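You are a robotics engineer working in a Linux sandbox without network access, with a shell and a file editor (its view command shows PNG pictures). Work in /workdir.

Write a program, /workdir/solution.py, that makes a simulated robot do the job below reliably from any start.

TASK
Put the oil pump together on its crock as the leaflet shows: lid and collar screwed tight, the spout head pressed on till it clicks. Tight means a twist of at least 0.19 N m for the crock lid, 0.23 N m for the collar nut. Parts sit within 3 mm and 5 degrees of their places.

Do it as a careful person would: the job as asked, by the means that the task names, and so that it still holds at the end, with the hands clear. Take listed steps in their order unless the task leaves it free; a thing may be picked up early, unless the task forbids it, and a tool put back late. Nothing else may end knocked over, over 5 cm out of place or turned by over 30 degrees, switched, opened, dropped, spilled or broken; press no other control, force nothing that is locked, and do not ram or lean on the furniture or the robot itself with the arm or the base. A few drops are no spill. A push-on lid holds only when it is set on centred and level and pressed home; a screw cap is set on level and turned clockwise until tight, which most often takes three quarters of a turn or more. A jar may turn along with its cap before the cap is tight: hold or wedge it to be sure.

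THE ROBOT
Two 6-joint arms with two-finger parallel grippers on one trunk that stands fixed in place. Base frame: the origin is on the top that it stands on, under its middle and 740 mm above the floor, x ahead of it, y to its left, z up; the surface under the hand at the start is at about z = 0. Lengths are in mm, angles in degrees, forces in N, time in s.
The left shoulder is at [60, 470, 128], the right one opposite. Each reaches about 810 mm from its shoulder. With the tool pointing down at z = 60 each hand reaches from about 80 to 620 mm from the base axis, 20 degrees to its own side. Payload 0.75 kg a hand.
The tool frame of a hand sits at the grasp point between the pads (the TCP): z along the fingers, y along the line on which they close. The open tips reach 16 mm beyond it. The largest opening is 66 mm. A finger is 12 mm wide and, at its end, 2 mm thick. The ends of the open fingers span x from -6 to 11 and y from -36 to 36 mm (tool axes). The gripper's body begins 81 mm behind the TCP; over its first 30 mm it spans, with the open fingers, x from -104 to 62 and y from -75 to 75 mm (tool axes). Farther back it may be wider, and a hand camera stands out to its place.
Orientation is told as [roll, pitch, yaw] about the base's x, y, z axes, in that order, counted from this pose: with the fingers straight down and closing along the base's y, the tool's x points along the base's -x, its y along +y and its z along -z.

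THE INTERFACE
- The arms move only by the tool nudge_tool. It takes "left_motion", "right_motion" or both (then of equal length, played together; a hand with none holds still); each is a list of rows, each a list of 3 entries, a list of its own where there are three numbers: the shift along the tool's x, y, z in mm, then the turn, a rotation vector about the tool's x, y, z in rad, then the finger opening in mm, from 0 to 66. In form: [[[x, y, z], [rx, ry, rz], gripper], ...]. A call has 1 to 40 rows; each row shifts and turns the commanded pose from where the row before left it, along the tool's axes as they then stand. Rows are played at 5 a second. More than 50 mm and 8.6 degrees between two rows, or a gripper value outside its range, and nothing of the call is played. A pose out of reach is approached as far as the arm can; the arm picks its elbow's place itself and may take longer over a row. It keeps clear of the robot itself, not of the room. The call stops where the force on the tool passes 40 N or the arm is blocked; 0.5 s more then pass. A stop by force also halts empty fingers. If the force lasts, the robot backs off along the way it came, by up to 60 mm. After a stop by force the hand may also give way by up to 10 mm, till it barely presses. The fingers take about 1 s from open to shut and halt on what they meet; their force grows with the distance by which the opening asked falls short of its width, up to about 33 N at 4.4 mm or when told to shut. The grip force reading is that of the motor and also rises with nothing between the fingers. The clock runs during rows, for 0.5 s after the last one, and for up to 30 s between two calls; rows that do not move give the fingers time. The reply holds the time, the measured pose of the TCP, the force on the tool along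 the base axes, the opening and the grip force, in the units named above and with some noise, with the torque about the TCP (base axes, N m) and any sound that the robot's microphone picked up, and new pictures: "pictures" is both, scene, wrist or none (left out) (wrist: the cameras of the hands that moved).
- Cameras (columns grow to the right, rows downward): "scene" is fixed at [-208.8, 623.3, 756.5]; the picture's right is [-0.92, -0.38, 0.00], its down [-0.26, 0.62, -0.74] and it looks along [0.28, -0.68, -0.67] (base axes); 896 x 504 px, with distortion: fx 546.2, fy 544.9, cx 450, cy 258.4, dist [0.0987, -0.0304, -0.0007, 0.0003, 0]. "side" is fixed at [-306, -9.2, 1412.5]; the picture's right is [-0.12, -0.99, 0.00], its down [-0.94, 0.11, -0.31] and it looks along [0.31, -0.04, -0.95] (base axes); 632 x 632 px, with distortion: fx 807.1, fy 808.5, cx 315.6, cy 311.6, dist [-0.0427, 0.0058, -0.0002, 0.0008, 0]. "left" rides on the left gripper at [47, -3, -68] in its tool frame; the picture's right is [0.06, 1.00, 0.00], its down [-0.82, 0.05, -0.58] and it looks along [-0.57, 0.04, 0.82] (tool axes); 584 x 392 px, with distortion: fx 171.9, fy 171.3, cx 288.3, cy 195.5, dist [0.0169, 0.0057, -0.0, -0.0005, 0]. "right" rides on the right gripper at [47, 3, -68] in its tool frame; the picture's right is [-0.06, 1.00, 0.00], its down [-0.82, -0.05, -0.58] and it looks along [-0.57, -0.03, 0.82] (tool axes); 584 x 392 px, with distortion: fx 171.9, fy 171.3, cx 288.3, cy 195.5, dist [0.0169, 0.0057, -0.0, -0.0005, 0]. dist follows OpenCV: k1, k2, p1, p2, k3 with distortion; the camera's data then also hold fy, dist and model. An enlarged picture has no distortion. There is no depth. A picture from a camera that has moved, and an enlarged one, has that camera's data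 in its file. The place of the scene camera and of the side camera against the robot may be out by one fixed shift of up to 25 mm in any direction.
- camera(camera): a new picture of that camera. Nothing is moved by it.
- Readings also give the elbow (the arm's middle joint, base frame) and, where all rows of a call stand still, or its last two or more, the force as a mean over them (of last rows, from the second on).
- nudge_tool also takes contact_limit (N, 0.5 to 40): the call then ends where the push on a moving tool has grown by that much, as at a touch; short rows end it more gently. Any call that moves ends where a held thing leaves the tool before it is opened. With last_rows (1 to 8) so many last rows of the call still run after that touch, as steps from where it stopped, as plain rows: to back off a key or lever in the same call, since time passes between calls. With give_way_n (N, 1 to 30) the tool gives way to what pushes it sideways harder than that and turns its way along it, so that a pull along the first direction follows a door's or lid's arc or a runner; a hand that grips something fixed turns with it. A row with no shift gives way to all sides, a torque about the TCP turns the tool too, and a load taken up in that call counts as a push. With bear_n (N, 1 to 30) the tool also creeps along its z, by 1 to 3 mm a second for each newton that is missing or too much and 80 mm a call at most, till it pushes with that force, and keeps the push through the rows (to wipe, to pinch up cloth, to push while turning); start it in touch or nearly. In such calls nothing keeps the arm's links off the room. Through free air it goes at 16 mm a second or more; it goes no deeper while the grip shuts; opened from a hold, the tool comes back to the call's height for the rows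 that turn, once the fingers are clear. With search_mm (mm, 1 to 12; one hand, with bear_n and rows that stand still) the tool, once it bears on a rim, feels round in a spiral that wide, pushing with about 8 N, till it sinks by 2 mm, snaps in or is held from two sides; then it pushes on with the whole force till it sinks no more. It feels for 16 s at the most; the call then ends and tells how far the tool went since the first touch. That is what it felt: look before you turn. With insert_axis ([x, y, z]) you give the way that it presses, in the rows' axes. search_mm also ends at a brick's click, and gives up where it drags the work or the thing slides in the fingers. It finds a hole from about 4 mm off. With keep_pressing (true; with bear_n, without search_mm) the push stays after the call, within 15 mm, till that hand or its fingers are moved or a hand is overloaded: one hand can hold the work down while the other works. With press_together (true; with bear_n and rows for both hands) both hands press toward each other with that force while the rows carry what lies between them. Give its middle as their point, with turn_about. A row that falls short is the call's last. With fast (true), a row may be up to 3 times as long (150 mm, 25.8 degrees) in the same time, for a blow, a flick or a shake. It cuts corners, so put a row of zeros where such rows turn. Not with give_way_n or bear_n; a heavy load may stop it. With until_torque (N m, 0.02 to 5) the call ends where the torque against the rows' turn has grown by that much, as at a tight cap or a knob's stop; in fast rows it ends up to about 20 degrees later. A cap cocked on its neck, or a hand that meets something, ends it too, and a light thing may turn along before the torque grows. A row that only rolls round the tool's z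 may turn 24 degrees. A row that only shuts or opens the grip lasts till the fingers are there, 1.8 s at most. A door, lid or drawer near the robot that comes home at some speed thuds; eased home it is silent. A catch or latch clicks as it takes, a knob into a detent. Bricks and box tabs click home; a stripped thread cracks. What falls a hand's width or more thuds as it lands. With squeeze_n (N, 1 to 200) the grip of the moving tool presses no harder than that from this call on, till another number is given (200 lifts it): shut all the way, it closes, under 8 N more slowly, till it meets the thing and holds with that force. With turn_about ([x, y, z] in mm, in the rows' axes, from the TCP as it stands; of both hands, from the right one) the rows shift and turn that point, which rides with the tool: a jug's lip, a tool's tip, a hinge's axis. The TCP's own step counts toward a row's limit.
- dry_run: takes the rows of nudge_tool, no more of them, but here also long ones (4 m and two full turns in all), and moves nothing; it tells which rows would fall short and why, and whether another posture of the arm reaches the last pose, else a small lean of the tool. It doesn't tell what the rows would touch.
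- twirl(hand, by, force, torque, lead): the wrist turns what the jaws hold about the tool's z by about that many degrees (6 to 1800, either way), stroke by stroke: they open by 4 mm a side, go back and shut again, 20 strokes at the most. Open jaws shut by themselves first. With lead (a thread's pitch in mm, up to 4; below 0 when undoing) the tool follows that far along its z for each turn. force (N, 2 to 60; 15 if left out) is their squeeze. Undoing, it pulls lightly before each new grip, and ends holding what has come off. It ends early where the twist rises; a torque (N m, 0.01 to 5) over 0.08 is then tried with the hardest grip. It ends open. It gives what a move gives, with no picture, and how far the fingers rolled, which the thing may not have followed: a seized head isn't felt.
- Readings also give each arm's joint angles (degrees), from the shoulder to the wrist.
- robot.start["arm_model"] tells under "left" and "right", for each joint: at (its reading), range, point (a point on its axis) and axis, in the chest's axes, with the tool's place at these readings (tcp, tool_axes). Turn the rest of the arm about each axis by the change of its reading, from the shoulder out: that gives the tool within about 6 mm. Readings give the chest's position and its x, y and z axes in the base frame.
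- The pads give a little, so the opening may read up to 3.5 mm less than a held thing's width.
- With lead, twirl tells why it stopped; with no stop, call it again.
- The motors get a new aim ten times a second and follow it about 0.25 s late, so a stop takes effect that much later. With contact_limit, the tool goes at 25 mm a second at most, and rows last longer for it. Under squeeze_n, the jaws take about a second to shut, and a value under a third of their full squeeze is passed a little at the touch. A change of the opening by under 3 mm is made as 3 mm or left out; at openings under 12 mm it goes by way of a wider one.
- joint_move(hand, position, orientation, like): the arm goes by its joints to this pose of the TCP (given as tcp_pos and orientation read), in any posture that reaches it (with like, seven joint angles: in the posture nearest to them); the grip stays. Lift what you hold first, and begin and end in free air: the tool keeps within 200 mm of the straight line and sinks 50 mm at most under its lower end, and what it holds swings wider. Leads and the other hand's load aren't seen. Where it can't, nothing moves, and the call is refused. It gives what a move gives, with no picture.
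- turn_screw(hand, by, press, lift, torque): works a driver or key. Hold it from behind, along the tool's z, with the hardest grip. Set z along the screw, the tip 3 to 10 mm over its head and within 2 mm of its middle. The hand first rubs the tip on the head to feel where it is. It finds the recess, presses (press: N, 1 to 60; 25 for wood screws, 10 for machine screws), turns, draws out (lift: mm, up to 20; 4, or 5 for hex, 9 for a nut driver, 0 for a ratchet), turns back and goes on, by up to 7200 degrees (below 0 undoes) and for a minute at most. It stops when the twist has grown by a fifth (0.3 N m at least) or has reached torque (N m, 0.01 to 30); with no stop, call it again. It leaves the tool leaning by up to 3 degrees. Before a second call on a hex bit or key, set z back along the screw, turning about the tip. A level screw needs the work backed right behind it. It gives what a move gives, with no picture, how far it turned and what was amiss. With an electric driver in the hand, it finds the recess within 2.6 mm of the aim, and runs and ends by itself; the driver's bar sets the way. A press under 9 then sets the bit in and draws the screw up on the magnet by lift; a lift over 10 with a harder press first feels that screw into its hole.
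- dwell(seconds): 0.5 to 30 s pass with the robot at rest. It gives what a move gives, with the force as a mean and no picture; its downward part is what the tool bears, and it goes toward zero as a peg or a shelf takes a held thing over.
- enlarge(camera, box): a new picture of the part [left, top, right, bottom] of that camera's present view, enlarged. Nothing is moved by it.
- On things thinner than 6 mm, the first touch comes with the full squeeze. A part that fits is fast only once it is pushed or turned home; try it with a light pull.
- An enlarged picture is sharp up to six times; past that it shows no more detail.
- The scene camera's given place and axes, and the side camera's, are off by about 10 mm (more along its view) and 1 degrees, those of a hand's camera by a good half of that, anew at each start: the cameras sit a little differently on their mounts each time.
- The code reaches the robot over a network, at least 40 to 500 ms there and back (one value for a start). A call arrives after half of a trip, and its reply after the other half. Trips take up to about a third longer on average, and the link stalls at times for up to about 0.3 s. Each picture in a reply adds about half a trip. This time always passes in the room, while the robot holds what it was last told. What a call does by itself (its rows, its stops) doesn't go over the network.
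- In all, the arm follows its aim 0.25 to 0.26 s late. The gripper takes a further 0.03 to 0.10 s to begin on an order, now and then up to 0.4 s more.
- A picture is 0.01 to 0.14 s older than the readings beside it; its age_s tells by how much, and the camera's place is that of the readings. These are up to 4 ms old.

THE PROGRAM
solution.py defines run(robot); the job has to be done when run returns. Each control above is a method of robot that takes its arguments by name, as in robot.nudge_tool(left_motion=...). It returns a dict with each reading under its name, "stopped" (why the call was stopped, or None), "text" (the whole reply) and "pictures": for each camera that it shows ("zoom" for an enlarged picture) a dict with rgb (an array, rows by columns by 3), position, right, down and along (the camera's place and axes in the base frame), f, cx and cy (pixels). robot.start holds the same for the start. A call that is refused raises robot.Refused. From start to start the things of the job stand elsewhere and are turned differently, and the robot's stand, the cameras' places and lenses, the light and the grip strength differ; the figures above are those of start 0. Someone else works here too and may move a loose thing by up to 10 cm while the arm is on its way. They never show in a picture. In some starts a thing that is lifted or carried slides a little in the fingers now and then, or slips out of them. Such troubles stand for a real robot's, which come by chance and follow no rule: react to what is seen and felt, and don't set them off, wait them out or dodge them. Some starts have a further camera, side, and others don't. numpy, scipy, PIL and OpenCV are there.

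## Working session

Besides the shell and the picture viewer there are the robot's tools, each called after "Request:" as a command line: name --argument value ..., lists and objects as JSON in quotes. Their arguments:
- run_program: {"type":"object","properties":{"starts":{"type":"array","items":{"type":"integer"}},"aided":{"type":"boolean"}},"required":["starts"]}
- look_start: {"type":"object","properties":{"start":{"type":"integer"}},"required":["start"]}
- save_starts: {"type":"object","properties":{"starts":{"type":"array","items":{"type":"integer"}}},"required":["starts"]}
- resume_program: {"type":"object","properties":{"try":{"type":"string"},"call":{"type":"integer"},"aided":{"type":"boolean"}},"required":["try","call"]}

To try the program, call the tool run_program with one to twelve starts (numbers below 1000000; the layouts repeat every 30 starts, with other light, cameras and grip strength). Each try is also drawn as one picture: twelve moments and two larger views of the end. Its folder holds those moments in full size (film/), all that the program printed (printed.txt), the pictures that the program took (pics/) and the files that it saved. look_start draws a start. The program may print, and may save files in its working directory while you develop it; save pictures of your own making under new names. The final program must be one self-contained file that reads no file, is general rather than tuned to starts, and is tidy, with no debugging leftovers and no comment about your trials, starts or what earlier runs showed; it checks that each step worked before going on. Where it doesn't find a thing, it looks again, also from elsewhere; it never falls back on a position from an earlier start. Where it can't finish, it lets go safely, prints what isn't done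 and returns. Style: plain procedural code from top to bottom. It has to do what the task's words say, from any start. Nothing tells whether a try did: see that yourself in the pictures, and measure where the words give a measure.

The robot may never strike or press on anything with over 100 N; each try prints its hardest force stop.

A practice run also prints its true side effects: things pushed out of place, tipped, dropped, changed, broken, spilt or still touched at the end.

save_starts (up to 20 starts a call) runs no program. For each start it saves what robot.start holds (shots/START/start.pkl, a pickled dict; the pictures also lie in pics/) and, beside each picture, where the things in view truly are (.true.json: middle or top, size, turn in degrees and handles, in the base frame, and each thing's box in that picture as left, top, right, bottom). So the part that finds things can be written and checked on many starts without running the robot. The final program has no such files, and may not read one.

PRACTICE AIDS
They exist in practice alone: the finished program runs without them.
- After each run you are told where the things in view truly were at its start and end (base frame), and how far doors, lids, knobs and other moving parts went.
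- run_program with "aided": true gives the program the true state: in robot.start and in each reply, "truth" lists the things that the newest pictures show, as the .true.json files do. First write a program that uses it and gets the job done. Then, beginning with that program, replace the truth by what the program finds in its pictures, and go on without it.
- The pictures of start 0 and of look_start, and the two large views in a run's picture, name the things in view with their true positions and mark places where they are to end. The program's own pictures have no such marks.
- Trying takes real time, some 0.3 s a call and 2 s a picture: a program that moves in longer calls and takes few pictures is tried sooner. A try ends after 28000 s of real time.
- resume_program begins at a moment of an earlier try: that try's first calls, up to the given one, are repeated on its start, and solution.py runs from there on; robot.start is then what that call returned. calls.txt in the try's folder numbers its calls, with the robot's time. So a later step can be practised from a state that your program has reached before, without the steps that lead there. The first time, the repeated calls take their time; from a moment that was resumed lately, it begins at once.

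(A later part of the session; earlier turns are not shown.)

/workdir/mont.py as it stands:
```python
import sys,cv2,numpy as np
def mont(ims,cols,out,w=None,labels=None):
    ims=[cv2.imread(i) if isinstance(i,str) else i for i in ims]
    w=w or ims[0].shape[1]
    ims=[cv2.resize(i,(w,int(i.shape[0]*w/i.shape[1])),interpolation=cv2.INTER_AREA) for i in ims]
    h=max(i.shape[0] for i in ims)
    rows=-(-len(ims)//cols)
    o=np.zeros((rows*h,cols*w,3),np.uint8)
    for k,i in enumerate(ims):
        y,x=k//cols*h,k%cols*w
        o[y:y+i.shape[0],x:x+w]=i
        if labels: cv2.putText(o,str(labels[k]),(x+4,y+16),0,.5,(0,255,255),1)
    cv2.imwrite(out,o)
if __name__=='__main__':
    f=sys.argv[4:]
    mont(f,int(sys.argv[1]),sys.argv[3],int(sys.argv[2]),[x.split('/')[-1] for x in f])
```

```bash
cd /workdir && cat dev.py | head -150; grep -n "screw\|Mishap\|tight" runs/044_start185/trace.txt | head -120
```

```text
import sys,pickle,time,os,traceback
sys.path.insert(0,'/workdir')
import lib
from lib import *
from mont import mont
np.set_printoptions(suppress=True,linewidth=220,precision=1,legacy='1.25')
NAMES={'crock lid':'lid','collar nut':'collar','spout head':'spout','pump barrel':'barrel','valve ball':'ball','pump spring':'spring','piston rod':'rod','stoneware crock':'crock','blue drying board':'blue','green drying board':'green'}
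LOG=open('trace.txt','w') if '/runs/' in os.getcwd() else sys.stdout
N=[0]; SPY=[False]; Q=[False]; BEST={}
def log(*a): print('[%d]'%N[0],*a,file=LOG,flush=True)
def short(r): return ' | '.join(l for l in r['text'].split('\n') if not l.startswith(('left_','right_','chest','clock','truth','left joints allow','right joints allow')))[:400]
class Spy:
    def __init__(s,robot):
        s.robot=robot; s.start=robot.start; s.Refused=robot.Refused; s.T={}; s.eat(robot.start); s.scene=(robot.start.get('pictures') or {}).get('scene'); s.seen=set()
    def eat(s,r):
        for t in r.get('truth',[]) or []: s.T[NAMES.get(t['name'],t['name'])]=t
    def __getattr__(s,n):
        f=getattr(s.robot,n)
        def g(**k):
            r=f(**k); N[0]+=1; s.eat(r); s.last=r
            if n=='nudge_tool':
                t=short(r)
                if r['stopped'] or any(x in t for x in('heard','short','reach','clear')): log('   !!',r['stopped'],t)
            return r
        return g
def keep(world,name):
    spy=world['robot']; pickle.dump(({k:v for k,v in world.items() if k!='robot'},spy.T,spy.scene,N[0]),open(name+'.pkl','wb')); log('KEPT',name)
def again(robot,path):
    w,T,scene,N[0]=pickle.load(open(path,'rb')); w.setdefault('clicked',False); w['tried']=[t if isinstance(t,tuple) else (t,4) for t in w['tried']]; spy=Spy(robot); spy.T={**T,**spy.T}; spy.scene=scene; w['robot']=spy
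    if 'left_tcp_pos' in robot.start:
        for a in w['arms'].values(): note_readings(a,robot.start)
    return w
def draw(v,items,gamma=.7):
    im=(255*(v['rgb']/255)**gamma).astype(np.uint8)[...,::-1].copy()
    for n,pose in items:
        A=inverse(eye_pose(v))@pose; eye=inverse(A)[:3,3]
        P=outline(SHAPES[n],eye,max(.5,7*np.linalg.norm(eye)/v['focal'][0]))[0]; L=carry(A,P)
        for u in project(v,L[L[:,2]>10]):
            if np.abs(u).max()<5000: cv2.circle(im,tuple(np.round(u*16).astype(int)),12,(255,0,255),-1,cv2.LINE_AA,4)
    return im
def peek(w,at,z=4):
    spy=w['robot']; v=make_view(spy.scene); u=project(v,carry(inverse(v['given']),np.array(at,float))); W,H=896/z,504/z
    x,y=np.clip(u[0]-W/2,0,896-W),np.clip(u[1]-H/2,0,504-H)
    r=spy.enlarge(camera='scene',box=[int(x),int(y),int(x+W),int(y+H)]); os.makedirs('s',exist_ok=True); cv2.imwrite('s/%04d.jpg'%N[0],r['pictures']['zoom']['rgb'][...,::-1])
def tr(w,*names):
    for n in names:
        t=w['robot'].T.get(n)
        if t: log('  truth',n,t['centre'],'yaw',t['yaw'],'tilt',t['tilt'],t['foot_top_z'],{k:v for k,v in t.items() if k not in('name','centre','yaw','tilt','foot_top_z','size','box')})
def hook(name):
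    def deco(f):
        old=getattr(lib,name); new=lambda *a,**k:f(old,*a,**k); setattr(lib,name,new); globals()[name]=new
    return deco
def hooks():
    os.makedirs('s',exist_ok=True); os.makedirs('views',exist_ok=True); PL=open('plays.pkl','wb')
    @hook('look')
    def _(old,w,arm,box):
        v=old(w,arm,box); v['n']=N[0]; v['items']={}
        pickle.dump((dict(v,rgb=None,maps={}),v['rgb'],dict(w['things']),list(w['stack'])),open('views/%04d.pkl'%N[0],'wb')); return v
    @hook('refit')
    def _(old,views,parts,about,dev,reaches,hiders=()):
        c,s=old(views,parts,about,dev,reaches,hiders)
        if len(views)==1:
            v=views[0]; key=(v['n'],parts[-1][0],len(parts))
            if s<BEST.get(key,0):
                if not Q[0]: log('  (fit)',key[1],step_of(inverse(about)@c@about),'%.2f'%s)
                return c,s
            BEST[key]=s; v['items'].update({n:c@p for n,p in parts}); im=draw(v,v['items'].items()); cv2.putText(im,str(v['n']),(4,16),0,.5,(0,0,255),1); cv2.imwrite('s/%04d.jpg'%v['n'],im)
            log('  fit','+'.join(n for n,p in parts),step_of(inverse(about)@c@about),'%.2f'%s,'at',(c@parts[-1][1])[:3,3])
        return c,s
    @hook('fit_resting')
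    def _(old,w,views,name,pose,reaches):
        s,p=old(w,views,name,pose,reaches)
        if len(views)<=3: log('  score',name,len(views),'%.2f'%s,p[:3,3],'tilt %.0f'%angle(p[:3,2],UP),'sunk %.1f'%(100*misplaced(w,name,p)))
        return s,p
    @hook('fit_coil')
    def _(old,w,v,near):
        s,p=old(w,v,near); log('  coil %.2f'%s,centre_of('spring',p),'tilt %.0f yaw %.0f'%(angle(p[:3,2],UP),bearing(p[:3,2])))
        if s>.6: cv2.imwrite('s/%04dc.jpg'%v['n'],draw(v,[('spring',p)]))
        return s,p
    @hook('plan_grasp')
    def _(old,w,arm,name,d):
        t=time.process_time(); o=old(w,arm,name,d)
        if 'tool' not in o: log('plan',name,arm['name'],'NONE'); return o
        log('plan',name,arm['name'],'price %.1f'%o['price'],o['route'],'depth %.0f'%carry(o['held'],o['height']*UP)[2],'lean %.0f'%angle(o['held'][:3,2],-UP),'tilt %.0f'%angle(o['tool'][:3,2],-UP),o['height'],o['opening'],reading_for(arm,o['tool']),'%.1fs'%(time.process_time()-t)); return o
    J=[]
    @hook('jog')
    def _(old,w,arm,change):
        r=old(w,arm,change); J.append((true_tool(arm),arm['force'].copy())); return r
    @hook('settle')
    def _(old,w,arm,goal,held,across,along):
        J.clear(); m=miss(arm,goal,held)
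        try: old(w,arm,goal,held,across,along)
        finally: log('  settle',len(J),m[3:],'->',miss(arm,goal,held))
    @hook('glide')
    def _(old,w,arm,begin,end,held,stride):
        J.clear(); ok=old(w,arm,begin,end,held,stride); way=end[:3,3]-begin[:3,3]; n=max(1,int(np.ceil(np.linalg.norm(way)/stride))); lag=[];lat=[]
        for k,(T,F) in enumerate(J[:n]):
            d=begin[:3,3]+way*(k+1)/n-(T@held)[:3,3]; lag.append(d@unit(way)); lat.append(np.linalg.norm(d-lag[-1]*unit(way)))
        log('  glide',ok,'%.0f->%.0f now %.1f'%(begin[2,3],end[2,3],(true_tool(arm)@held)[2,3]),'lag',np.array(lag),'lat %.1f'%max(lat),'Fz',[int(F[2]) for T,F in J]); return ok
    @hook('set_grip')
    def _(old,w,arm,opening,*a):
        old(w,arm,opening,*a); log('  grip',opening,'->',arm['width'],w['robot'].last[arm['name']+'_grasp_force'])
    @hook('screw')
    def _(old,w,arm,deg,**k):
        j=arm['joints'][5]; t,s=old(w,arm,deg,**k); log('  screw %.1f did %.1f twist %.2f'%(deg,j-arm['joints'][5],t),true_tool(arm)[:3,3],'F',arm['force'],'Tq',np.round(w['robot'].last[arm['name']+'_torque'],2).tolist())
        if SPY[0] and 'truth' in w['robot'].last:
            w['robot'].eat(w['robot'].robot.camera(camera=arm['name'])); N[0]+=1; T=w['robot'].T; log('     yaws',*['%s %s'%(n,T[n]['yaw']) for n in('crock','lid','collar') if n in T],T['crock']['centre'][:2])
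        return t,s
    @hook('mount')
    def _(old,w,name):
        keep(w,'w_%s_%d'%(name,N[0])); log('=====',name)
        try: old(w,name)
        except Exception as e: log('  EXC',repr(e)); raise
        finally: tr(w,name,'crock')
    @hook('is_on_stack')
    def _(old,w,arm,name):
        Q[0]=name=='spout'; r=old(w,arm,name); Q[0]=False; log('  on_stack',name,r,off_seat(w,name)); tr(w,name); return r
    @hook('sign_in_barrel')
    def _(old,w,arm,name):
        r=old(w,arm,name); log('  bore %s %.2f'%(name,r)); return r
    @hook('lift_off')
    def _(old,w,arm,h):
        z=true_tool(arm)[2,3]; old(w,arm,h); log('  lift_off',h,'from %.1f by %.1f'%(z,true_tool(arm)[2,3]-z))
    @hook('share_found')
    def _(old,s):
        r=old(s)
        if len(s)>30: log('  calibration support %.2f'%r)
        return r
    @hook('play')
    def _(old,w,rows,**k):
        b={h:(w['arms'][h]['joints'].copy(),w['arms'][h]['read'].copy(),w['arms'][h]['lag'].copy()) for h in rows}
        r=old(w,rows,**k)
        pickle.dump((N[0],rows,k,b,{h:(w['arms'][h]['joints'].copy(),w['arms'][h]['read'].copy(),w['arms'][h]['force'].copy()) for h in rows},r['stopped']),PL); PL.flush()
        if 'bear_n' in k and not any(any(x[1]) for x in list(rows.values())[0]):
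            a=w['arms'][list(rows)[0]]; log('  bear',k['bear_n'],true_tool(a)[:3,3],a['force'],w['clicked'])
        return r
    @hook('new_world')
    def _(old,robot):
        w=old(robot); w['robot']=Spy(robot); return w
51:[111]   screw 104.0 did 103.4 twist 0.08 [144.5 -20.4 137.4] F [-1.4  3.6  5.4] Tq [0.15, -0.02, 0.08]
52:[112]   screw 104.0 did 103.6 twist 0.15 [145.8 -19.7 135.8] F [ 0.6 -0.4 10.2] Tq [0.62, 0.88, 0.13]
53:[113]   screw 104.0 did 104.3 twist 0.13 [145.7 -21.2 134.7] F [  1.2 -10.7  12.2] Tq [0.52, 0.09, 0.13]
61:[126]   screw 104.0 did 103.4 twist 0.09 [144.1 -20.1 133.9] F [-1.   2.   9.6] Tq [0.71, 0.06, 0.09]
62:[127]   screw 104.0 did 103.5 twist 0.14 [146.5 -21.  132.9] F [-0.4  8.4  6.6] Tq [0.52, 0.83, 0.11]
63:[128]   screw 104.0 did 104.2 twist 0.11 [146.1 -22.4 131.7] F [-0.2 -1.4  8.8] Tq [0.16, 0.22, 0.1]
72:[139]   screw 104.0 did 100.7 twist -0.16 [147.3 -22.5 130.5] F [-1.3  9.3 -5.4] Tq [-0.11, -0.16, -0.16]
73:[140]   screw 4.0 did 1.7 twist 0.24 [147.2 -22.4 130.6] F [ 0.  -8.1 17. ] Tq [1.45, -0.08, 0.25]
74:[141]   screw 2.0 did 1.5 twist 0.23 [147.1 -22.4 130.9] F [-2.   9.6 10.9] Tq [0.61, -0.1, 0.24]
75:[142]   screw 2.1 did 1.9 twist 0.28 [147.1 -22.4 130.9] F [-1.1 -3.2 23.7] Tq [1.59, -0.01, 0.3]
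76:[143]   screw 1.4 did 1.5 twist 0.30 [147.1 -22.5 130.9] F [-0.4 -2.8 21. ] Tq [1.44, 0.02, 0.32]
77:[144]   screw 1.0 did 0.8 twist 0.34 [147.1 -22.5 130.8] F [-1.6 -2.8 19.8] Tq [1.29, 0.04, 0.35]
78:[145]   screw 1.0 did 0.8 twist 0.34 [147.1 -22.6 130.8] F [-0.9 -2.5 20. ] Tq [1.33, -0.01, 0.36]
79:[146]   screw 1.0 did 1.1 twist 0.36 [147.1 -22.6 130.8] F [-0.5 -2.3 19.8] Tq [1.22, -0.01, 0.38]
80:[147]   screw 1.0 did 0.7 twist 0.35 [147.1 -22.6 130.8] F [ 0.1 -2.3 20.4] Tq [1.28, 0.03, 0.37]
81:[148]   screw 1.0 did 1.4 twist 0.32 [147.1 -22.7 130.8] F [-3.4  8.8 14.7] Tq [0.81, -0.41, 0.35]
82:[149]   screw 1.0 did 0.7 twist 0.36 [147.  -22.7 130.9] F [-2.2  9.2 18.3] Tq [0.81, -0.22, 0.38]
83:[150]   screw 1.0 did 1.0 twist 0.36 [147.  -22.7 130.9] F [-2.5  1.8 26.1] Tq [1.27, -0.09, 0.38]
85:[151]   screw 104.0 did 12.0 twist -0.32 [145.4 -21.6 130.4] F [ 1.2 -2.6  2.1] Tq [0.11, 0.22, -0.33]
86:[152]   screw 4.0 did 0.3 twist 0.29 [145.3 -21.4 130.5] F [-2.1  1.4 14.8] Tq [0.96, -0.3, 0.31]
87:[153]   screw 1.3 did 0.2 twist 0.41 [145.3 -21.4 130.5] F [-1.5 -1.2 19.9] Tq [1.21, -0.23, 0.44]
88:[154]   screw 1.0 did 1.0 twist 0.43 [145.3 -21.4 130.5] F [-0.8  0.  20.5] Tq [1.16, -0.37, 0.46]
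209:[183]   EXC Mishap('the barrel slipped out of the fingers')
615:[510]   screw 104.0 did 103.5 twist 0.06 [144.4 -21.5 160.2] F [-2.1  7.9  7.8] Tq [-0.25, -0.07, 0.06]
616:[511]   screw 104.0 did 104.1 twist 0.09 [146.2 -21.4 157.7] F [-0.4  7.9  8.1] Tq [-0.05, 0.16, 0.08]
617:[512]   screw 104.0 did 103.7 twist 0.08 [146.1 -22.5 155.8] F [-1.6  8.4  2.4] Tq [-0.46, 0.2, 0.07]
625:[523]   screw 104.0 did 103.4 twist 0.08 [146.1 -22.2 157.9] F [  1.9 -12.5  14.8] Tq [0.53, 0.19, 0.08]
626:[524]   screw 104.0 did 104.4 twist 0.06 [146.1 -22.3 156. ] F [ 1.  -2.2  8.6] Tq [0.18, 0.17, 0.06]
627:[525]   screw 104.0 did 103.6 twist 0.06 [146.3 -23.4 153.1] F [ 2.3 -9.5 16.1] Tq [0.37, 0.08, 0.06]
635:[535]   screw 104.0 did 103.6 twist 0.07 [146.4 -22.5 155.9] F [ 1.3 -8.1 10.7] Tq [0.24, 0.17, 0.07]
636:[536]   screw 104.0 did 103.7 twist 0.09 [145.3 -22.6 154.2] F [ 1.4 -9.5 14.2] Tq [0.43, 0.43, 0.08]
638:[537]   screw 104.0 did 91.0 twist -0.19 [145.8 -22.2 150.8] F [-1.5 11.7 -2.3] Tq [-0.36, -0.16, -0.19]
639:[538]   screw 4.0 did 2.9 twist -0.04 [146.5 -22.6 150.3] F [ 0.7 -7.8 14.4] Tq [0.37, -0.01, -0.04]
640:[539]   screw 4.0 did 3.8 twist -0.01 [147.3 -23.7 149.8] F [ 1.3 -8.  17.2] Tq [0.44, 0.13, -0.01]
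641:[540]   screw 4.0 did 2.9 twist 0.23 [147.6 -23.8 148.9] F [ 0.  -2.4 16. ] Tq [0.45, -0.06, 0.24]
642:[541]   screw 2.2 did 2.6 twist 0.10 [147.9 -24.2 146.8] F [ 0.9 -5.  17.5] Tq [0.35, 0.04, 0.1]
643:[542]   screw 4.0 did 2.1 twist 0.43 [147.8 -24.3 146.3] F [ 0.  -6.  20.5] Tq [0.5, -0.14, 0.45]
644:[543]   screw 1.0 did 0.5 twist 0.49 [147.7 -24.3 146.3] F [-0.3 -2.8 19.9] Tq [0.4, -0.01, 0.5]
653:[559]   screw 104.0 did 2.5 twist -0.23 [144.9 -25.3 152.7] F [ 0.5 -3.4  0.2] Tq [0.08, 0.37, -0.23]
654:[560]   screw 4.0 did 1.6 twist 0.07 [144.7 -25.8 152.2] F [  1.  -10.9  13.8] Tq [0.35, 0.24, 0.07]
655:[561]   screw 4.0 did 3.2 twist 0.16 [144.3 -26.2 150.6] F [  0.7 -10.8  16.4] Tq [0.31, 0.18, 0.16]
656:[562]   screw 3.1 did 2.9 twist 0.29 [144.2 -26.2 149.4] F [-0.2 -6.1 14.5] Tq [0.31, 0.07, 0.29]
657:[563]   screw 1.3 did 2.1 twist 0.13 [144.4 -26.2 146.8] F [ 1.  -9.3 18. ] Tq [0.3, 0.31, 0.12]
658:[564]   screw 3.6 did 2.1 twist 0.33 [144.3 -26.3 146.2] F [ 0.  -7.6 20. ] Tq [0.41, 0.27, 0.32]
659:[565]   screw 1.0 did 0.5 twist 0.47 [144.2 -26.4 146.2] F [-0.4 -8.5 19.8] Tq [0.45, 0.36, 0.46]
668:[577]   screw 104.0 did 2.5 twist -0.24 [145.  -27.8 154.2] F [-1.4  8.6 -0.6] Tq [-0.37, -0.06, -0.24]
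669:[578]   screw 4.0 did 1.2 twist 0.20 [144.8 -28.2 153.6] F [  1.2 -12.8  14.8] Tq [0.33, 0.17, 0.2]
670:[579]   screw 2.6 did 1.9 twist 0.31 [144.3 -28.8 152.9] F [  0.1 -11.8  17.3] Tq [0.34, 0.26, 0.3]
671:[580]   screw 1.1 did 1.2 twist 0.24 [144.2 -29.2 152.1] F [-0.2 -7.1 17.8] Tq [0.34, 0.08, 0.24]
672:[581]   screw 2.0 did 1.5 twist 0.36 [143.9 -29.6 150.8] F [-1.5 -4.3 14.9] Tq [0.32, 0.03, 0.36]
673:[582]   screw 1.0 did 1.7 twist 0.18 [143.6 -30.6 148.1] F [  0.2 -10.4  18.4] Tq [0.26, 0.08, 0.18]
674:[583]   screw 2.9 did 2.5 twist 0.27 [143.  -30.9 146.2] F [  0.7 -12.5  19. ] Tq [0.46, 0.22, 0.26]
675:[584]   screw 1.6 did 0.5 twist 0.52 [142.9 -30.9 146.1] F [ -0.1 -10.9  19.5] Tq [0.43, 0.41, 0.5]
684:[594]   screw 104.0 did 2.3 twist -0.02 [142.8 -32.7 154.1] F [-1.5  8.6 -4.6] Tq [0.0, -0.07, -0.02]
685:[595]   screw 4.0 did 2.7 twist 0.07 [141.4 -35.2 152.3] F [ 0.6 -4.1  8. ] Tq [-0.12, 0.25, 0.06]
686:[596]   screw 4.0 did 4.5 twist 0.05 [132.  -41.8 153.7] F [ -2.2 -20.5  17.5] Tq [0.01, 0.05, 0.05]
688:[597]   screw 4.0 did 0.2 twist -0.04 [123.3 -42.7 153. ] F [-0.6 12.6 -6.6] Tq [-0.32, -0.09, -0.03]
689:[598]   screw 4.0 did 3.8 twist -0.01 [121.4 -45.7 149.7] F [  0.  -12.5   9. ] Tq [0.4, -0.07, -0.01]
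690:[599]   screw 4.0 did 4.0 twist 0.03 [119.3 -47.5 144.3] F [ -0.2 -10.7  11. ] Tq [0.44, 0.14, 0.02]
691:[600]   screw 4.0 did 3.7 twist 0.12 [116.5 -48.6 139.7] F [ -1.3 -12.4  11.7] Tq [0.24, 0.06, 0.11]
692:[601]   screw 3.8 did 3.7 twist 0.11 [113.8 -49.6 136.1] F [ -2.5 -11.6  12.9] Tq [0.59, -0.06, 0.11]
693:[602]   screw 3.9 did 3.7 twist 0.06 [111.3 -50.3 133.1] F [-3.9 -8.4 13.9] Tq [0.63, -0.14, 0.07]
694:[603]   screw 4.0 did 4.1 twist 0.13 [108.8 -50.8 129.9] F [ -2.2 -13.9  18.8] Tq [0.66, -0.19, 0.15]
695:[604]   screw 3.5 did 3.3 twist 0.15 [108.  -50.8 129.8] F [ -4.1 -10.9  19.6] Tq [0.57, -0.37, 0.19]
696:[605]   screw 3.3 did 2.6 twist 0.23 [107.4 -50.7 129.7] F [-4.9  4.6 13.9] Tq [-0.26, -0.22, 0.26]
697:[606]   screw 2.2 did 2.1 twist 0.29 [106.9 -50.7 129.7] F [-5.3 -3.4 21.7] Tq [0.5, -0.16, 0.31]
698:[607]   screw 1.3 did 1.7 twist 0.23 [106.4 -50.8 129.9] F [-6.8  3.4 16.8] Tq [-0.24, -0.49, 0.29]
699:[608]   screw 2.2 did 1.7 twist 0.26 [106.  -50.8 129.8] F [-5.8  2.5 19.3] Tq [0.1, -0.52, 0.32]
700:[609]   screw 1.8 did 1.2 twist 0.39 [105.7 -50.9 129.7] F [-5.4 -6.4 24.5] Tq [0.37, -0.33, 0.43]
708:[621]   EXC Mishap('the fingers did not close on the collar')
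751:[651]   screw 104.0 did 2.3 twist -0.27 [124.   -4.1 153.5] F [-0.3  4.4  1.2] Tq [-0.48, -0.11, -0.27]
752:[652]   screw 4.0 did 2.5 twist -0.04 [123.6  -4.8 153.1] F [ 0.2 -8.8 14.8] Tq [0.31, 0.24, -0.04]
753:[653]   screw 4.0 did 2.1 twist 0.21 [123.7  -5.  151.7] F [-0.2 -5.5 16.9] Tq [0.22, 0.25, 0.2]
754:[654]   screw 2.3 did 2.2 twist 0.24 [123.9  -5.2 151.3] F [-0.5 -5.9 18.9] Tq [0.35, 0.1, 0.24]
755:[655]   screw 1.8 did 1.0 twist 0.33 [123.8  -5.3 150.8] F [ 1.2 -5.6 19.1] Tq [0.33, 0.4, 0.32]
756:[656]   screw 1.0 did 0.9 twist 0.38 [123.4  -5.5 150.5] F [-1.1 -1.2 18.7] Tq [0.32, 0.13, 0.38]
757:[657]   screw 1.0 did 1.0 twist 0.38 [123.4  -5.6 150.1] F [ 0.  -2.1 19. ] Tq [0.35, 0.16, 0.38]
```

```bash
cd /workdir && sed -n 600,800p runs/044_start185/trace.txt | grep -v "(fit)" | cut -c1-220
```

```text
[492]   fit collar [-0.9 -1.  -0.   0.3 -0.8  8.2] 0.87 at [145.4 -21.2 140.5]
[492]   fit crock+lid+barrel+rod [-0.   0.   0.  -0.1 -0.1  0.5] 0.81 at [146.5 -22.5 105.7]
[492]   on_stack collar True [ 0.9  1.  -0.  -0.2  0.8  7.6]
[492]   truth collar [137.0, -22.0, 150.0] yaw 13.0 tilt 0 [139.0, 161.0] {}
[494]   settle 1 [ -1.5   0.5 -15. ] -> [ 0.1  0.4 -0.1  0.3  0.3 -0.1]
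[504]   glide True 192->162 now 158.5 lag [-1.9 -0.  -0.6 -2.7 -0.5  2.5  2.7  1.2  2.  -3.1] lat 1.8 Fz [-4, 2, 4, 3, 4, 0, 4, 6, 5, 4]
[508]   settle 4 [-0.6 -0.2  3.1] -> [-0.1 -0.1  0.2  0.2  0.3 -0.8]
[509]   grip 0 -> 49.3 32.4
[510]   screw 104.0 did 103.5 twist 0.06 [144.4 -21.5 160.2] F [-2.1  7.9  7.8] Tq [-0.25, -0.07, 0.06]
[511]   screw 104.0 did 104.1 twist 0.09 [146.2 -21.4 157.7] F [-0.4  7.9  8.1] Tq [-0.05, 0.16, 0.08]
[512]   screw 104.0 did 103.7 twist 0.08 [146.1 -22.5 155.8] F [-1.6  8.4  2.4] Tq [-0.46, 0.2, 0.07]
[513]   bear 1 [146.1 -22.5 155.7] [-1.3  8.4  3.9] False
[514]   grip 66 -> 65.6 0.0
[515]   lift_off 10 from 152.0 by 6.2
[519]   settle 2 [-0.6  0.1 -5.5] -> [ 0.1 -0.  -0.   0.4 -0.4 -2.2]
[521]   glide True 165->159 now 159.8 lag [-1.5  0.9] lat 0.3 Fz [4, -1]
[521]   settle 0 [-0.2  0.2 -0.9] -> [-0.  -0.1  0.  -0.2  0.2 -0.9]
[522]   grip 0 -> 50.0 33.3
[523]   screw 104.0 did 103.4 twist 0.08 [146.1 -22.2 157.9] F [  1.9 -12.5  14.8] Tq [0.53, 0.19, 0.08]
[524]   screw 104.0 did 104.4 twist 0.06 [146.1 -22.3 156. ] F [ 1.  -2.2  8.6] Tq [0.18, 0.17, 0.06]
[525]   screw 104.0 did 103.6 twist 0.06 [146.3 -23.4 153.1] F [ 2.3 -9.5 16.1] Tq [0.37, 0.08, 0.06]
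[526]   bear 1 [146.3 -23.4 153.1] [  1.3 -13.6  14.3] False
[527]   grip 66 -> 65.6 0.1
[529]   lift_off 10 from 149.9 by 7.6
[531]   settle 1 [-0.1 -0.5 -7.1] -> [-0.1  0.1  0.2  0.4 -0.5 -1.5]
[533]   glide True 162->156 now 157.1 lag [-1.4  0.8] lat 0.4 Fz [2, 2]
[533]   settle 0 [-0.3  0.  -0.8] -> [-0.  -0.2 -0.2 -0.3  0.  -0.8]
[534]   grip 0 -> 50.0 32.5
[535]   screw 104.0 did 103.6 twist 0.07 [146.4 -22.5 155.9] F [ 1.3 -8.1 10.7] Tq [0.24, 0.17, 0.07]
[536]   screw 104.0 did 103.7 twist 0.09 [145.3 -22.6 154.2] F [ 1.4 -9.5 14.2] Tq [0.43, 0.43, 0.08]
[537]    !! stopped in row 25 (left hand): the torque grew by the amount asked; the commanded pose is now the measured one stopped in row 25 (left hand): the torque grew by the amount asked; the commanded pose is now the
[537]   screw 104.0 did 91.0 twist -0.19 [145.8 -22.2 150.8] F [-1.5 11.7 -2.3] Tq [-0.36, -0.16, -0.19]
[538]   screw 4.0 did 2.9 twist -0.04 [146.5 -22.6 150.3] F [ 0.7 -7.8 14.4] Tq [0.37, -0.01, -0.04]
[539]   screw 4.0 did 3.8 twist -0.01 [147.3 -23.7 149.8] F [ 1.3 -8.  17.2] Tq [0.44, 0.13, -0.01]
[540]   screw 4.0 did 2.9 twist 0.23 [147.6 -23.8 148.9] F [ 0.  -2.4 16. ] Tq [0.45, -0.06, 0.24]
[541]   screw 2.2 did 2.6 twist 0.10 [147.9 -24.2 146.8] F [ 0.9 -5.  17.5] Tq [0.35, 0.04, 0.1]
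[542]   screw 4.0 did 2.1 twist 0.43 [147.8 -24.3 146.3] F [ 0.  -6.  20.5] Tq [0.5, -0.14, 0.45]
[543]   screw 1.0 did 0.5 twist 0.49 [147.7 -24.3 146.3] F [-0.3 -2.8 19.9] Tq [0.4, -0.01, 0.5]
[544]   bear 1 [147.6 -24.2 146.2] [-0.9  3.2  9.2] False
[545]   grip 66 -> 65.3 0.1
[548]   lift_off 10 from 146.0 by 4.8
[552]   settle 2 [  0.8   0.2 -17.3] -> [-0.1 -0.  -0.1 -0.6  0.9  1.3]
[554]   glide True 160->154 now 155.7 lag [0.2 1.7] lat 1.0 Fz [2, 4]
[557]   settle 3 [ 0.4 -0.5 -1.7] -> [-0.  -0.3  0.2 -0.2  0.4  1.3]
[558]   grip 0 -> 50.0 32.5
[559]    !! stopped in row 3 (left hand): the torque grew by the amount asked; the commanded pose is now the measured one stopped in row 3 (left hand): the torque grew by the amount asked; the commanded pose is now the m
[559]   screw 104.0 did 2.5 twist -0.23 [144.9 -25.3 152.7] F [ 0.5 -3.4  0.2] Tq [0.08, 0.37, -0.23]
[560]   screw 4.0 did 1.6 twist 0.07 [144.7 -25.8 152.2] F [  1.  -10.9  13.8] Tq [0.35, 0.24, 0.07]
[561]   screw 4.0 did 3.2 twist 0.16 [144.3 -26.2 150.6] F [  0.7 -10.8  16.4] Tq [0.31, 0.18, 0.16]
[562]   screw 3.1 did 2.9 twist 0.29 [144.2 -26.2 149.4] F [-0.2 -6.1 14.5] Tq [0.31, 0.07, 0.29]
[563]   screw 1.3 did 2.1 twist 0.13 [144.4 -26.2 146.8] F [ 1.  -9.3 18. ] Tq [0.3, 0.31, 0.12]
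[564]   screw 3.6 did 2.1 twist 0.33 [144.3 -26.3 146.2] F [ 0.  -7.6 20. ] Tq [0.41, 0.27, 0.32]
[565]   screw 1.0 did 0.5 twist 0.47 [144.2 -26.4 146.2] F [-0.4 -8.5 19.8] Tq [0.45, 0.36, 0.46]
[566]   bear 1 [144.2 -26.5 146. ] [-1.8 -0.4  8.5] False
[567]   grip 66 -> 65.6 0.1
[569]   lift_off 10 from 140.5 by 8.1
[573]   settle 3 [ 0.7 -1.4 -9.4] -> [-0.1 -0.1  0.   0.5  0.9  0.9]
[575]   glide True 160->154 now 154.1 lag [-0.4  0.1] lat 0.4 Fz [4, 4]
[575]   settle 0 [-0.3  0.1 -0.1] -> [-0.1 -0.1 -0.  -0.3  0.1 -0.1]
[576]   grip 0 -> 49.0 32.9
[577]    !! stopped in row 3 (left hand): the torque grew by the amount asked; the commanded pose is now the measured one stopped in row 3 (left hand): the torque grew by the amount asked; the commanded pose is now the m
[577]   screw 104.0 did 2.5 twist -0.24 [145.  -27.8 154.2] F [-1.4  8.6 -0.6] Tq [-0.37, -0.06, -0.24]
[578]   screw 4.0 did 1.2 twist 0.20 [144.8 -28.2 153.6] F [  1.2 -12.8  14.8] Tq [0.33, 0.17, 0.2]
[579]   screw 2.6 did 1.9 twist 0.31 [144.3 -28.8 152.9] F [  0.1 -11.8  17.3] Tq [0.34, 0.26, 0.3]
[580]   screw 1.1 did 1.2 twist 0.24 [144.2 -29.2 152.1] F [-0.2 -7.1 17.8] Tq [0.34, 0.08, 0.24]
[581]   screw 2.0 did 1.5 twist 0.36 [143.9 -29.6 150.8] F [-1.5 -4.3 14.9] Tq [0.32, 0.03, 0.36]
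[582]   screw 1.0 did 1.7 twist 0.18 [143.6 -30.6 148.1] F [  0.2 -10.4  18.4] Tq [0.26, 0.08, 0.18]
[583]   screw 2.9 did 2.5 twist 0.27 [143.  -30.9 146.2] F [  0.7 -12.5  19. ] Tq [0.46, 0.22, 0.26]
[584]   screw 1.6 did 0.5 twist 0.52 [142.9 -30.9 146.1] F [ -0.1 -10.9  19.5] Tq [0.43, 0.41, 0.5]
[585]   bear 1 [141.7 -31.  146.5] [-0.7 -2.3  8. ] False
[586]   grip 66 -> 66.0 0.1
[588]   lift_off 10 from 139.1 by 7.2
[590]   settle 1 [-0.4  0.  -8.9] -> [ 0.1  0.2 -0.1  0.7 -0.  -1.5]
[592]   glide True 160->154 now 155.0 lag [1.6 1.1] lat 0.5 Fz [6, 5]
[592]   settle 0 [ 0.4 -0.3 -1.1] -> [-0.1  0.1 -0.1  0.4 -0.3 -1.1]
[593]   grip 0 -> 45.9 33.0
[594]    !! stopped in row 3 (left hand): the torque grew by the amount asked; the commanded pose is now the measured one stopped in row 3 (left hand): the torque grew by the amount asked; the commanded pose is now the m
[594]   screw 104.0 did 2.3 twist -0.02 [142.8 -32.7 154.1] F [-1.5  8.6 -4.6] Tq [0.0, -0.07, -0.02]
[595]   screw 4.0 did 2.7 twist 0.07 [141.4 -35.2 152.3] F [ 0.6 -4.1  8. ] Tq [-0.12, 0.25, 0.06]
[596]   screw 4.0 did 4.5 twist 0.05 [132.  -41.8 153.7] F [ -2.2 -20.5  17.5] Tq [0.01, 0.05, 0.05]
[597]    !! stopped in row 1 (left hand): the held thing left the tool; the commanded pose is now the measured one stopped in row 1 (left hand): the held thing left the tool; the commanded pose is now the measured one
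[597]   screw 4.0 did 0.2 twist -0.04 [123.3 -42.7 153. ] F [-0.6 12.6 -6.6] Tq [-0.32, -0.09, -0.03]
[598]   screw 4.0 did 3.8 twist -0.01 [121.4 -45.7 149.7] F [  0.  -12.5   9. ] Tq [0.4, -0.07, -0.01]
[599]   screw 4.0 did 4.0 twist 0.03 [119.3 -47.5 144.3] F [ -0.2 -10.7  11. ] Tq [0.44, 0.14, 0.02]
[600]   screw 4.0 did 3.7 twist 0.12 [116.5 -48.6 139.7] F [ -1.3 -12.4  11.7] Tq [0.24, 0.06, 0.11]
[601]   screw 3.8 did 3.7 twist 0.11 [113.8 -49.6 136.1] F [ -2.5 -11.6  12.9] Tq [0.59, -0.06, 0.11]
[602]   screw 3.9 did 3.7 twist 0.06 [111.3 -50.3 133.1] F [-3.9 -8.4 13.9] Tq [0.63, -0.14, 0.07]
[603]   screw 4.0 did 4.1 twist 0.13 [108.8 -50.8 129.9] F [ -2.2 -13.9  18.8] Tq [0.66, -0.19, 0.15]
[604]   screw 3.5 did 3.3 twist 0.15 [108.  -50.8 129.8] F [ -4.1 -10.9  19.6] Tq [0.57, -0.37, 0.19]
[605]   screw 3.3 did 2.6 twist 0.23 [107.4 -50.7 129.7] F [-4.9  4.6 13.9] Tq [-0.26, -0.22, 0.26]
[606]   screw 2.2 did 2.1 twist 0.29 [106.9 -50.7 129.7] F [-5.3 -3.4 21.7] Tq [0.5, -0.16, 0.31]
[607]   screw 1.3 did 1.7 twist 0.23 [106.4 -50.8 129.9] F [-6.8  3.4 16.8] Tq [-0.24, -0.49, 0.29]
[608]   screw 2.2 did 1.7 twist 0.26 [106.  -50.8 129.8] F [-5.8  2.5 19.3] Tq [0.1, -0.52, 0.32]
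[609]   screw 1.8 did 1.2 twist 0.39 [105.7 -50.9 129.7] F [-5.4 -6.4 24.5] Tq [0.37, -0.33, 0.43]
[610]   bear 1 [105.7 -50.5 129.9] [-5.6  7.1  5. ] False
[611]   grip 66 -> 64.9 0.1
[614]   lift_off 10 from 132.8 by 4.1
[618]   settle 3 [ -5.6 -19.1 -16.6] -> [ 0.1 -0.2 -0.1 -0.1 -0.1  1.2]
[620]   glide True 160->154 now 154.6 lag [-0.8  0.6] lat 0.6 Fz [5, 4]
[620]   settle 0 [-0.4  0.4 -0.6] -> [-0.1 -0.2 -0.1 -0.4  0.4 -0.6]
[621]   grip 0 -> 0.0 24.2
[621]   EXC Mishap('the fingers did not close on the collar')
[621]   truth collar [116.0, -4.0, 142.0] yaw 142.0 tilt 0 [131.0, 153.0] {}
[621]   truth crock [116.0, -4.0, 54.0] yaw -123.0 tilt 0 [0.0, 108.0] {}
[622]   grip 16.0 -> 16.0 0.1
[623]   lift_off 35 from 153.3 by 40.4
[623] KEPT w_collar_623
[623] ===== collar
[625]   fit crock+lid+barrel+rod [ -0.   -0.   -0.  -12.6   0.3  16.1] 0.18 at [ 94.2 -51.  120.9]
[625]   fit crock+lid+barrel+rod+collar [  0.   -0.   -0.  -12.    2.4  15.8] 0.18 at [ 93.9 -48.4 147.8]
[625]   fit crock+lid+barrel+rod [-0.   0.  -0.  -3.8 -1.5 22.6] 0.18 at [103.  -43.2 127.4]
[625]   fit crock+lid+barrel+rod+collar [ 0.   0.   0.  -8.4 -0.2 24.9] 0.19 at [ 97.6 -41.5 156.9]
[625]   fit crock+lid+barrel+rod+collar [ 0.  -0.  -0.  -2.2  4.5  9.7] 0.19 at [ 94.1 -46.3 149.7]
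[631]   score lid 3 0.72 [123.   -5.4  93.8] tilt 10 sunk 76.8
[631]   score lid 3 0.50 [121.7   8.7 102. ] tilt 17 sunk 79.2
[633]   fit crock+lid+barrel+rod [-0.  -0.  -0.   0.4  0.5  0.9] 0.63 at [124.3  -5.3 105.7]
[633]   fit crock+lid+barrel+rod+collar [-0.   0.  -0.   0.4  0.6  0.6] 0.81 at [123.5  -4.7 132.6]
[633]   fit collar [-0.7 -0.8 -0.   0.  -0.8  0.3] 0.84 at [123.4  -4.1 133. ]
[633]   fit collar [-0.7 -0.7 -0.   0.  -0.8 -3.6] 0.84 at [123.4  -4.  133. ]
[633]   fit crock+lid+barrel+rod [-0.  -0.  -0.  -0.1 -0.1  0.3] 0.82 at [124.3  -5.3 105.7]
[633]   on_stack collar True [ 0.7  0.8 -0.   0.   0.8  0. ]
[633]   truth collar [116.0, -4.0, 142.0] yaw 142.0 tilt 0 [131.0, 153.0] {}
[635]   settle 1 [ 0.4  0.6 -8.9] -> [-0.   0.1 -0.1 -0.7 -0.2 -1. ]
[645]   glide True 184->154 now 154.3 lag [ 1.  -1.2 -4.3 -0.5  0.7 -0.1  2.   2.6 -1.   0.3] lat 1.5 Fz [4, 0, 3, 1, 3, 2, 4, 4, 3, 3]
[649]   settle 4 [-0.6  0.5 -0.3] -> [ 0.1 -0.1  0.  -0.2 -0.   0.6]
[650]   grip 0 -> 50.0 32.8
[651]    !! stopped in row 3 (left hand): the torque grew by the amount asked; the commanded pose is now the measured one stopped in row 3 (left hand): the torque grew by the amount asked; the commanded pose is now the m
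[651]   screw 104.0 did 2.3 twist -0.27 [124.   -4.1 153.5] F [-0.3  4.4  1.2] Tq [-0.48, -0.11, -0.27]
[652]   screw 4.0 did 2.5 twist -0.04 [123.6  -4.8 153.1] F [ 0.2 -8.8 14.8] Tq [0.31, 0.24, -0.04]
[653]   screw 4.0 did 2.1 twist 0.21 [123.7  -5.  151.7] F [-0.2 -5.5 16.9] Tq [0.22, 0.25, 0.2]
[654]   screw 2.3 did 2.2 twist 0.24 [123.9  -5.2 151.3] F [-0.5 -5.9 18.9] Tq [0.35, 0.1, 0.24]
[655]   screw 1.8 did 1.0 twist 0.33 [123.8  -5.3 150.8] F [ 1.2 -5.6 19.1] Tq [0.33, 0.4, 0.32]
[656]   screw 1.0 did 0.9 twist 0.38 [123.4  -5.5 150.5] F [-1.1 -1.2 18.7] Tq [0.32, 0.13, 0.38]
[657]   screw 1.0 did 1.0 twist 0.38 [123.4  -5.6 150.1] F [ 0.  -2.1 19. ] Tq [0.35, 0.16, 0.38]
[658]   bear 1 [123.3  -5.5 150. ] [-1.4  2.7  7.5] False
[659]   grip 66 -> 65.6 0.0
[660]   lift_off 35 from 144.4 by 25.9
[662]   fit crock+lid+barrel+rod [-0.  -0.  -0.  -0.1  0.1  0.6] 0.63 at [124.4  -5.  105.4]
[662]   fit crock+lid+barrel+rod+collar [-0.   0.  -0.  -0.   0.1  0.3] 0.80 at [123.5  -4.6 132.3]
[662]   fit collar [-0.7 -1.2 -0.   0.2 -0.9  0.6] 0.85 at [123.3  -3.8 132.9]
[662]   fit collar [-0.7 -1.2 -0.   0.2 -0.9 -3.4] 0.85 at [123.3  -3.8 132.9]
[662]   fit collar [-0.7 -1.2 -0.   0.2 -0.9 -3.5] 0.86 at [123.3  -3.8 132.9]
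[662]   fit crock+lid+barrel+rod [ 0.  -0.   0.  -0.1 -0.1  0.4] 0.82 at [124.3  -5.  105.5]
[662]   on_stack collar True [ 0.7  1.2 -0.  -0.1  0.9  0.1]
[662]   truth collar [116.0, -4.0, 142.0] yaw 141.0 tilt 0 [131.0, 153.0] {}
[662]   truth collar [116.0, -4.0, 142.0] yaw 141.0 tilt 0 [131.0, 153.0] {}
[662]   truth crock [116.0, -4.0, 54.0] yaw -123.0 tilt 0 [0.0, 108.0] {}
[662] KEPT w_spout_662
[662] ===== spout
[664]   fit spout [ 0.   0.   0.   0.5 -2.1  0. ] 0.96 at [ 39.8 258.7   7.9]
[664]   score spout 1 1.25 [ 40.  258.8   8. ] tilt 0 sunk 0.0
[664]   score spout 1 1.25 [ 40.  258.8   8. ] tilt 0 sunk 0.0
[664]   score spout 1 1.08 [ 39.8 261.   53.9] tilt 172 sunk 10.7
[664]   score spout 1 1.07 [ 39.8 260.9  53.7] tilt 172 sunk 10.6
[665] plan spout left price 7.6 straight depth 4 lean 0 tilt 0 24.5 66 [ 95.8 -13.2 144.7  -2.1  50.1  60.3] 1.8s
[667]   fit spout [ 0.  -0.  -0.   0.7  0.3  0. ] 0.92 at [ 40.6 259.1   8. ]
[667]   score spout 1 1.22 [ 40.3 259.1   8.7] tilt 0 sunk 0.6
[667]   score spout 1 1.22 [ 40.2 259.1   8.7] tilt 0 sunk 0.6
[667]   score spout 1 0.91 [ 39.8 259.4  44.7] tilt 172 sunk 1.4
[667]   score spout 1 0.98 [ 39.9 259.4  44.5] tilt 168 sunk 0.6
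[669]   settle 2 [ -1.4  -0.8 -17.3] -> [ 0.1 -0.1  0.2 -0.6  0.3 -1.1]
```

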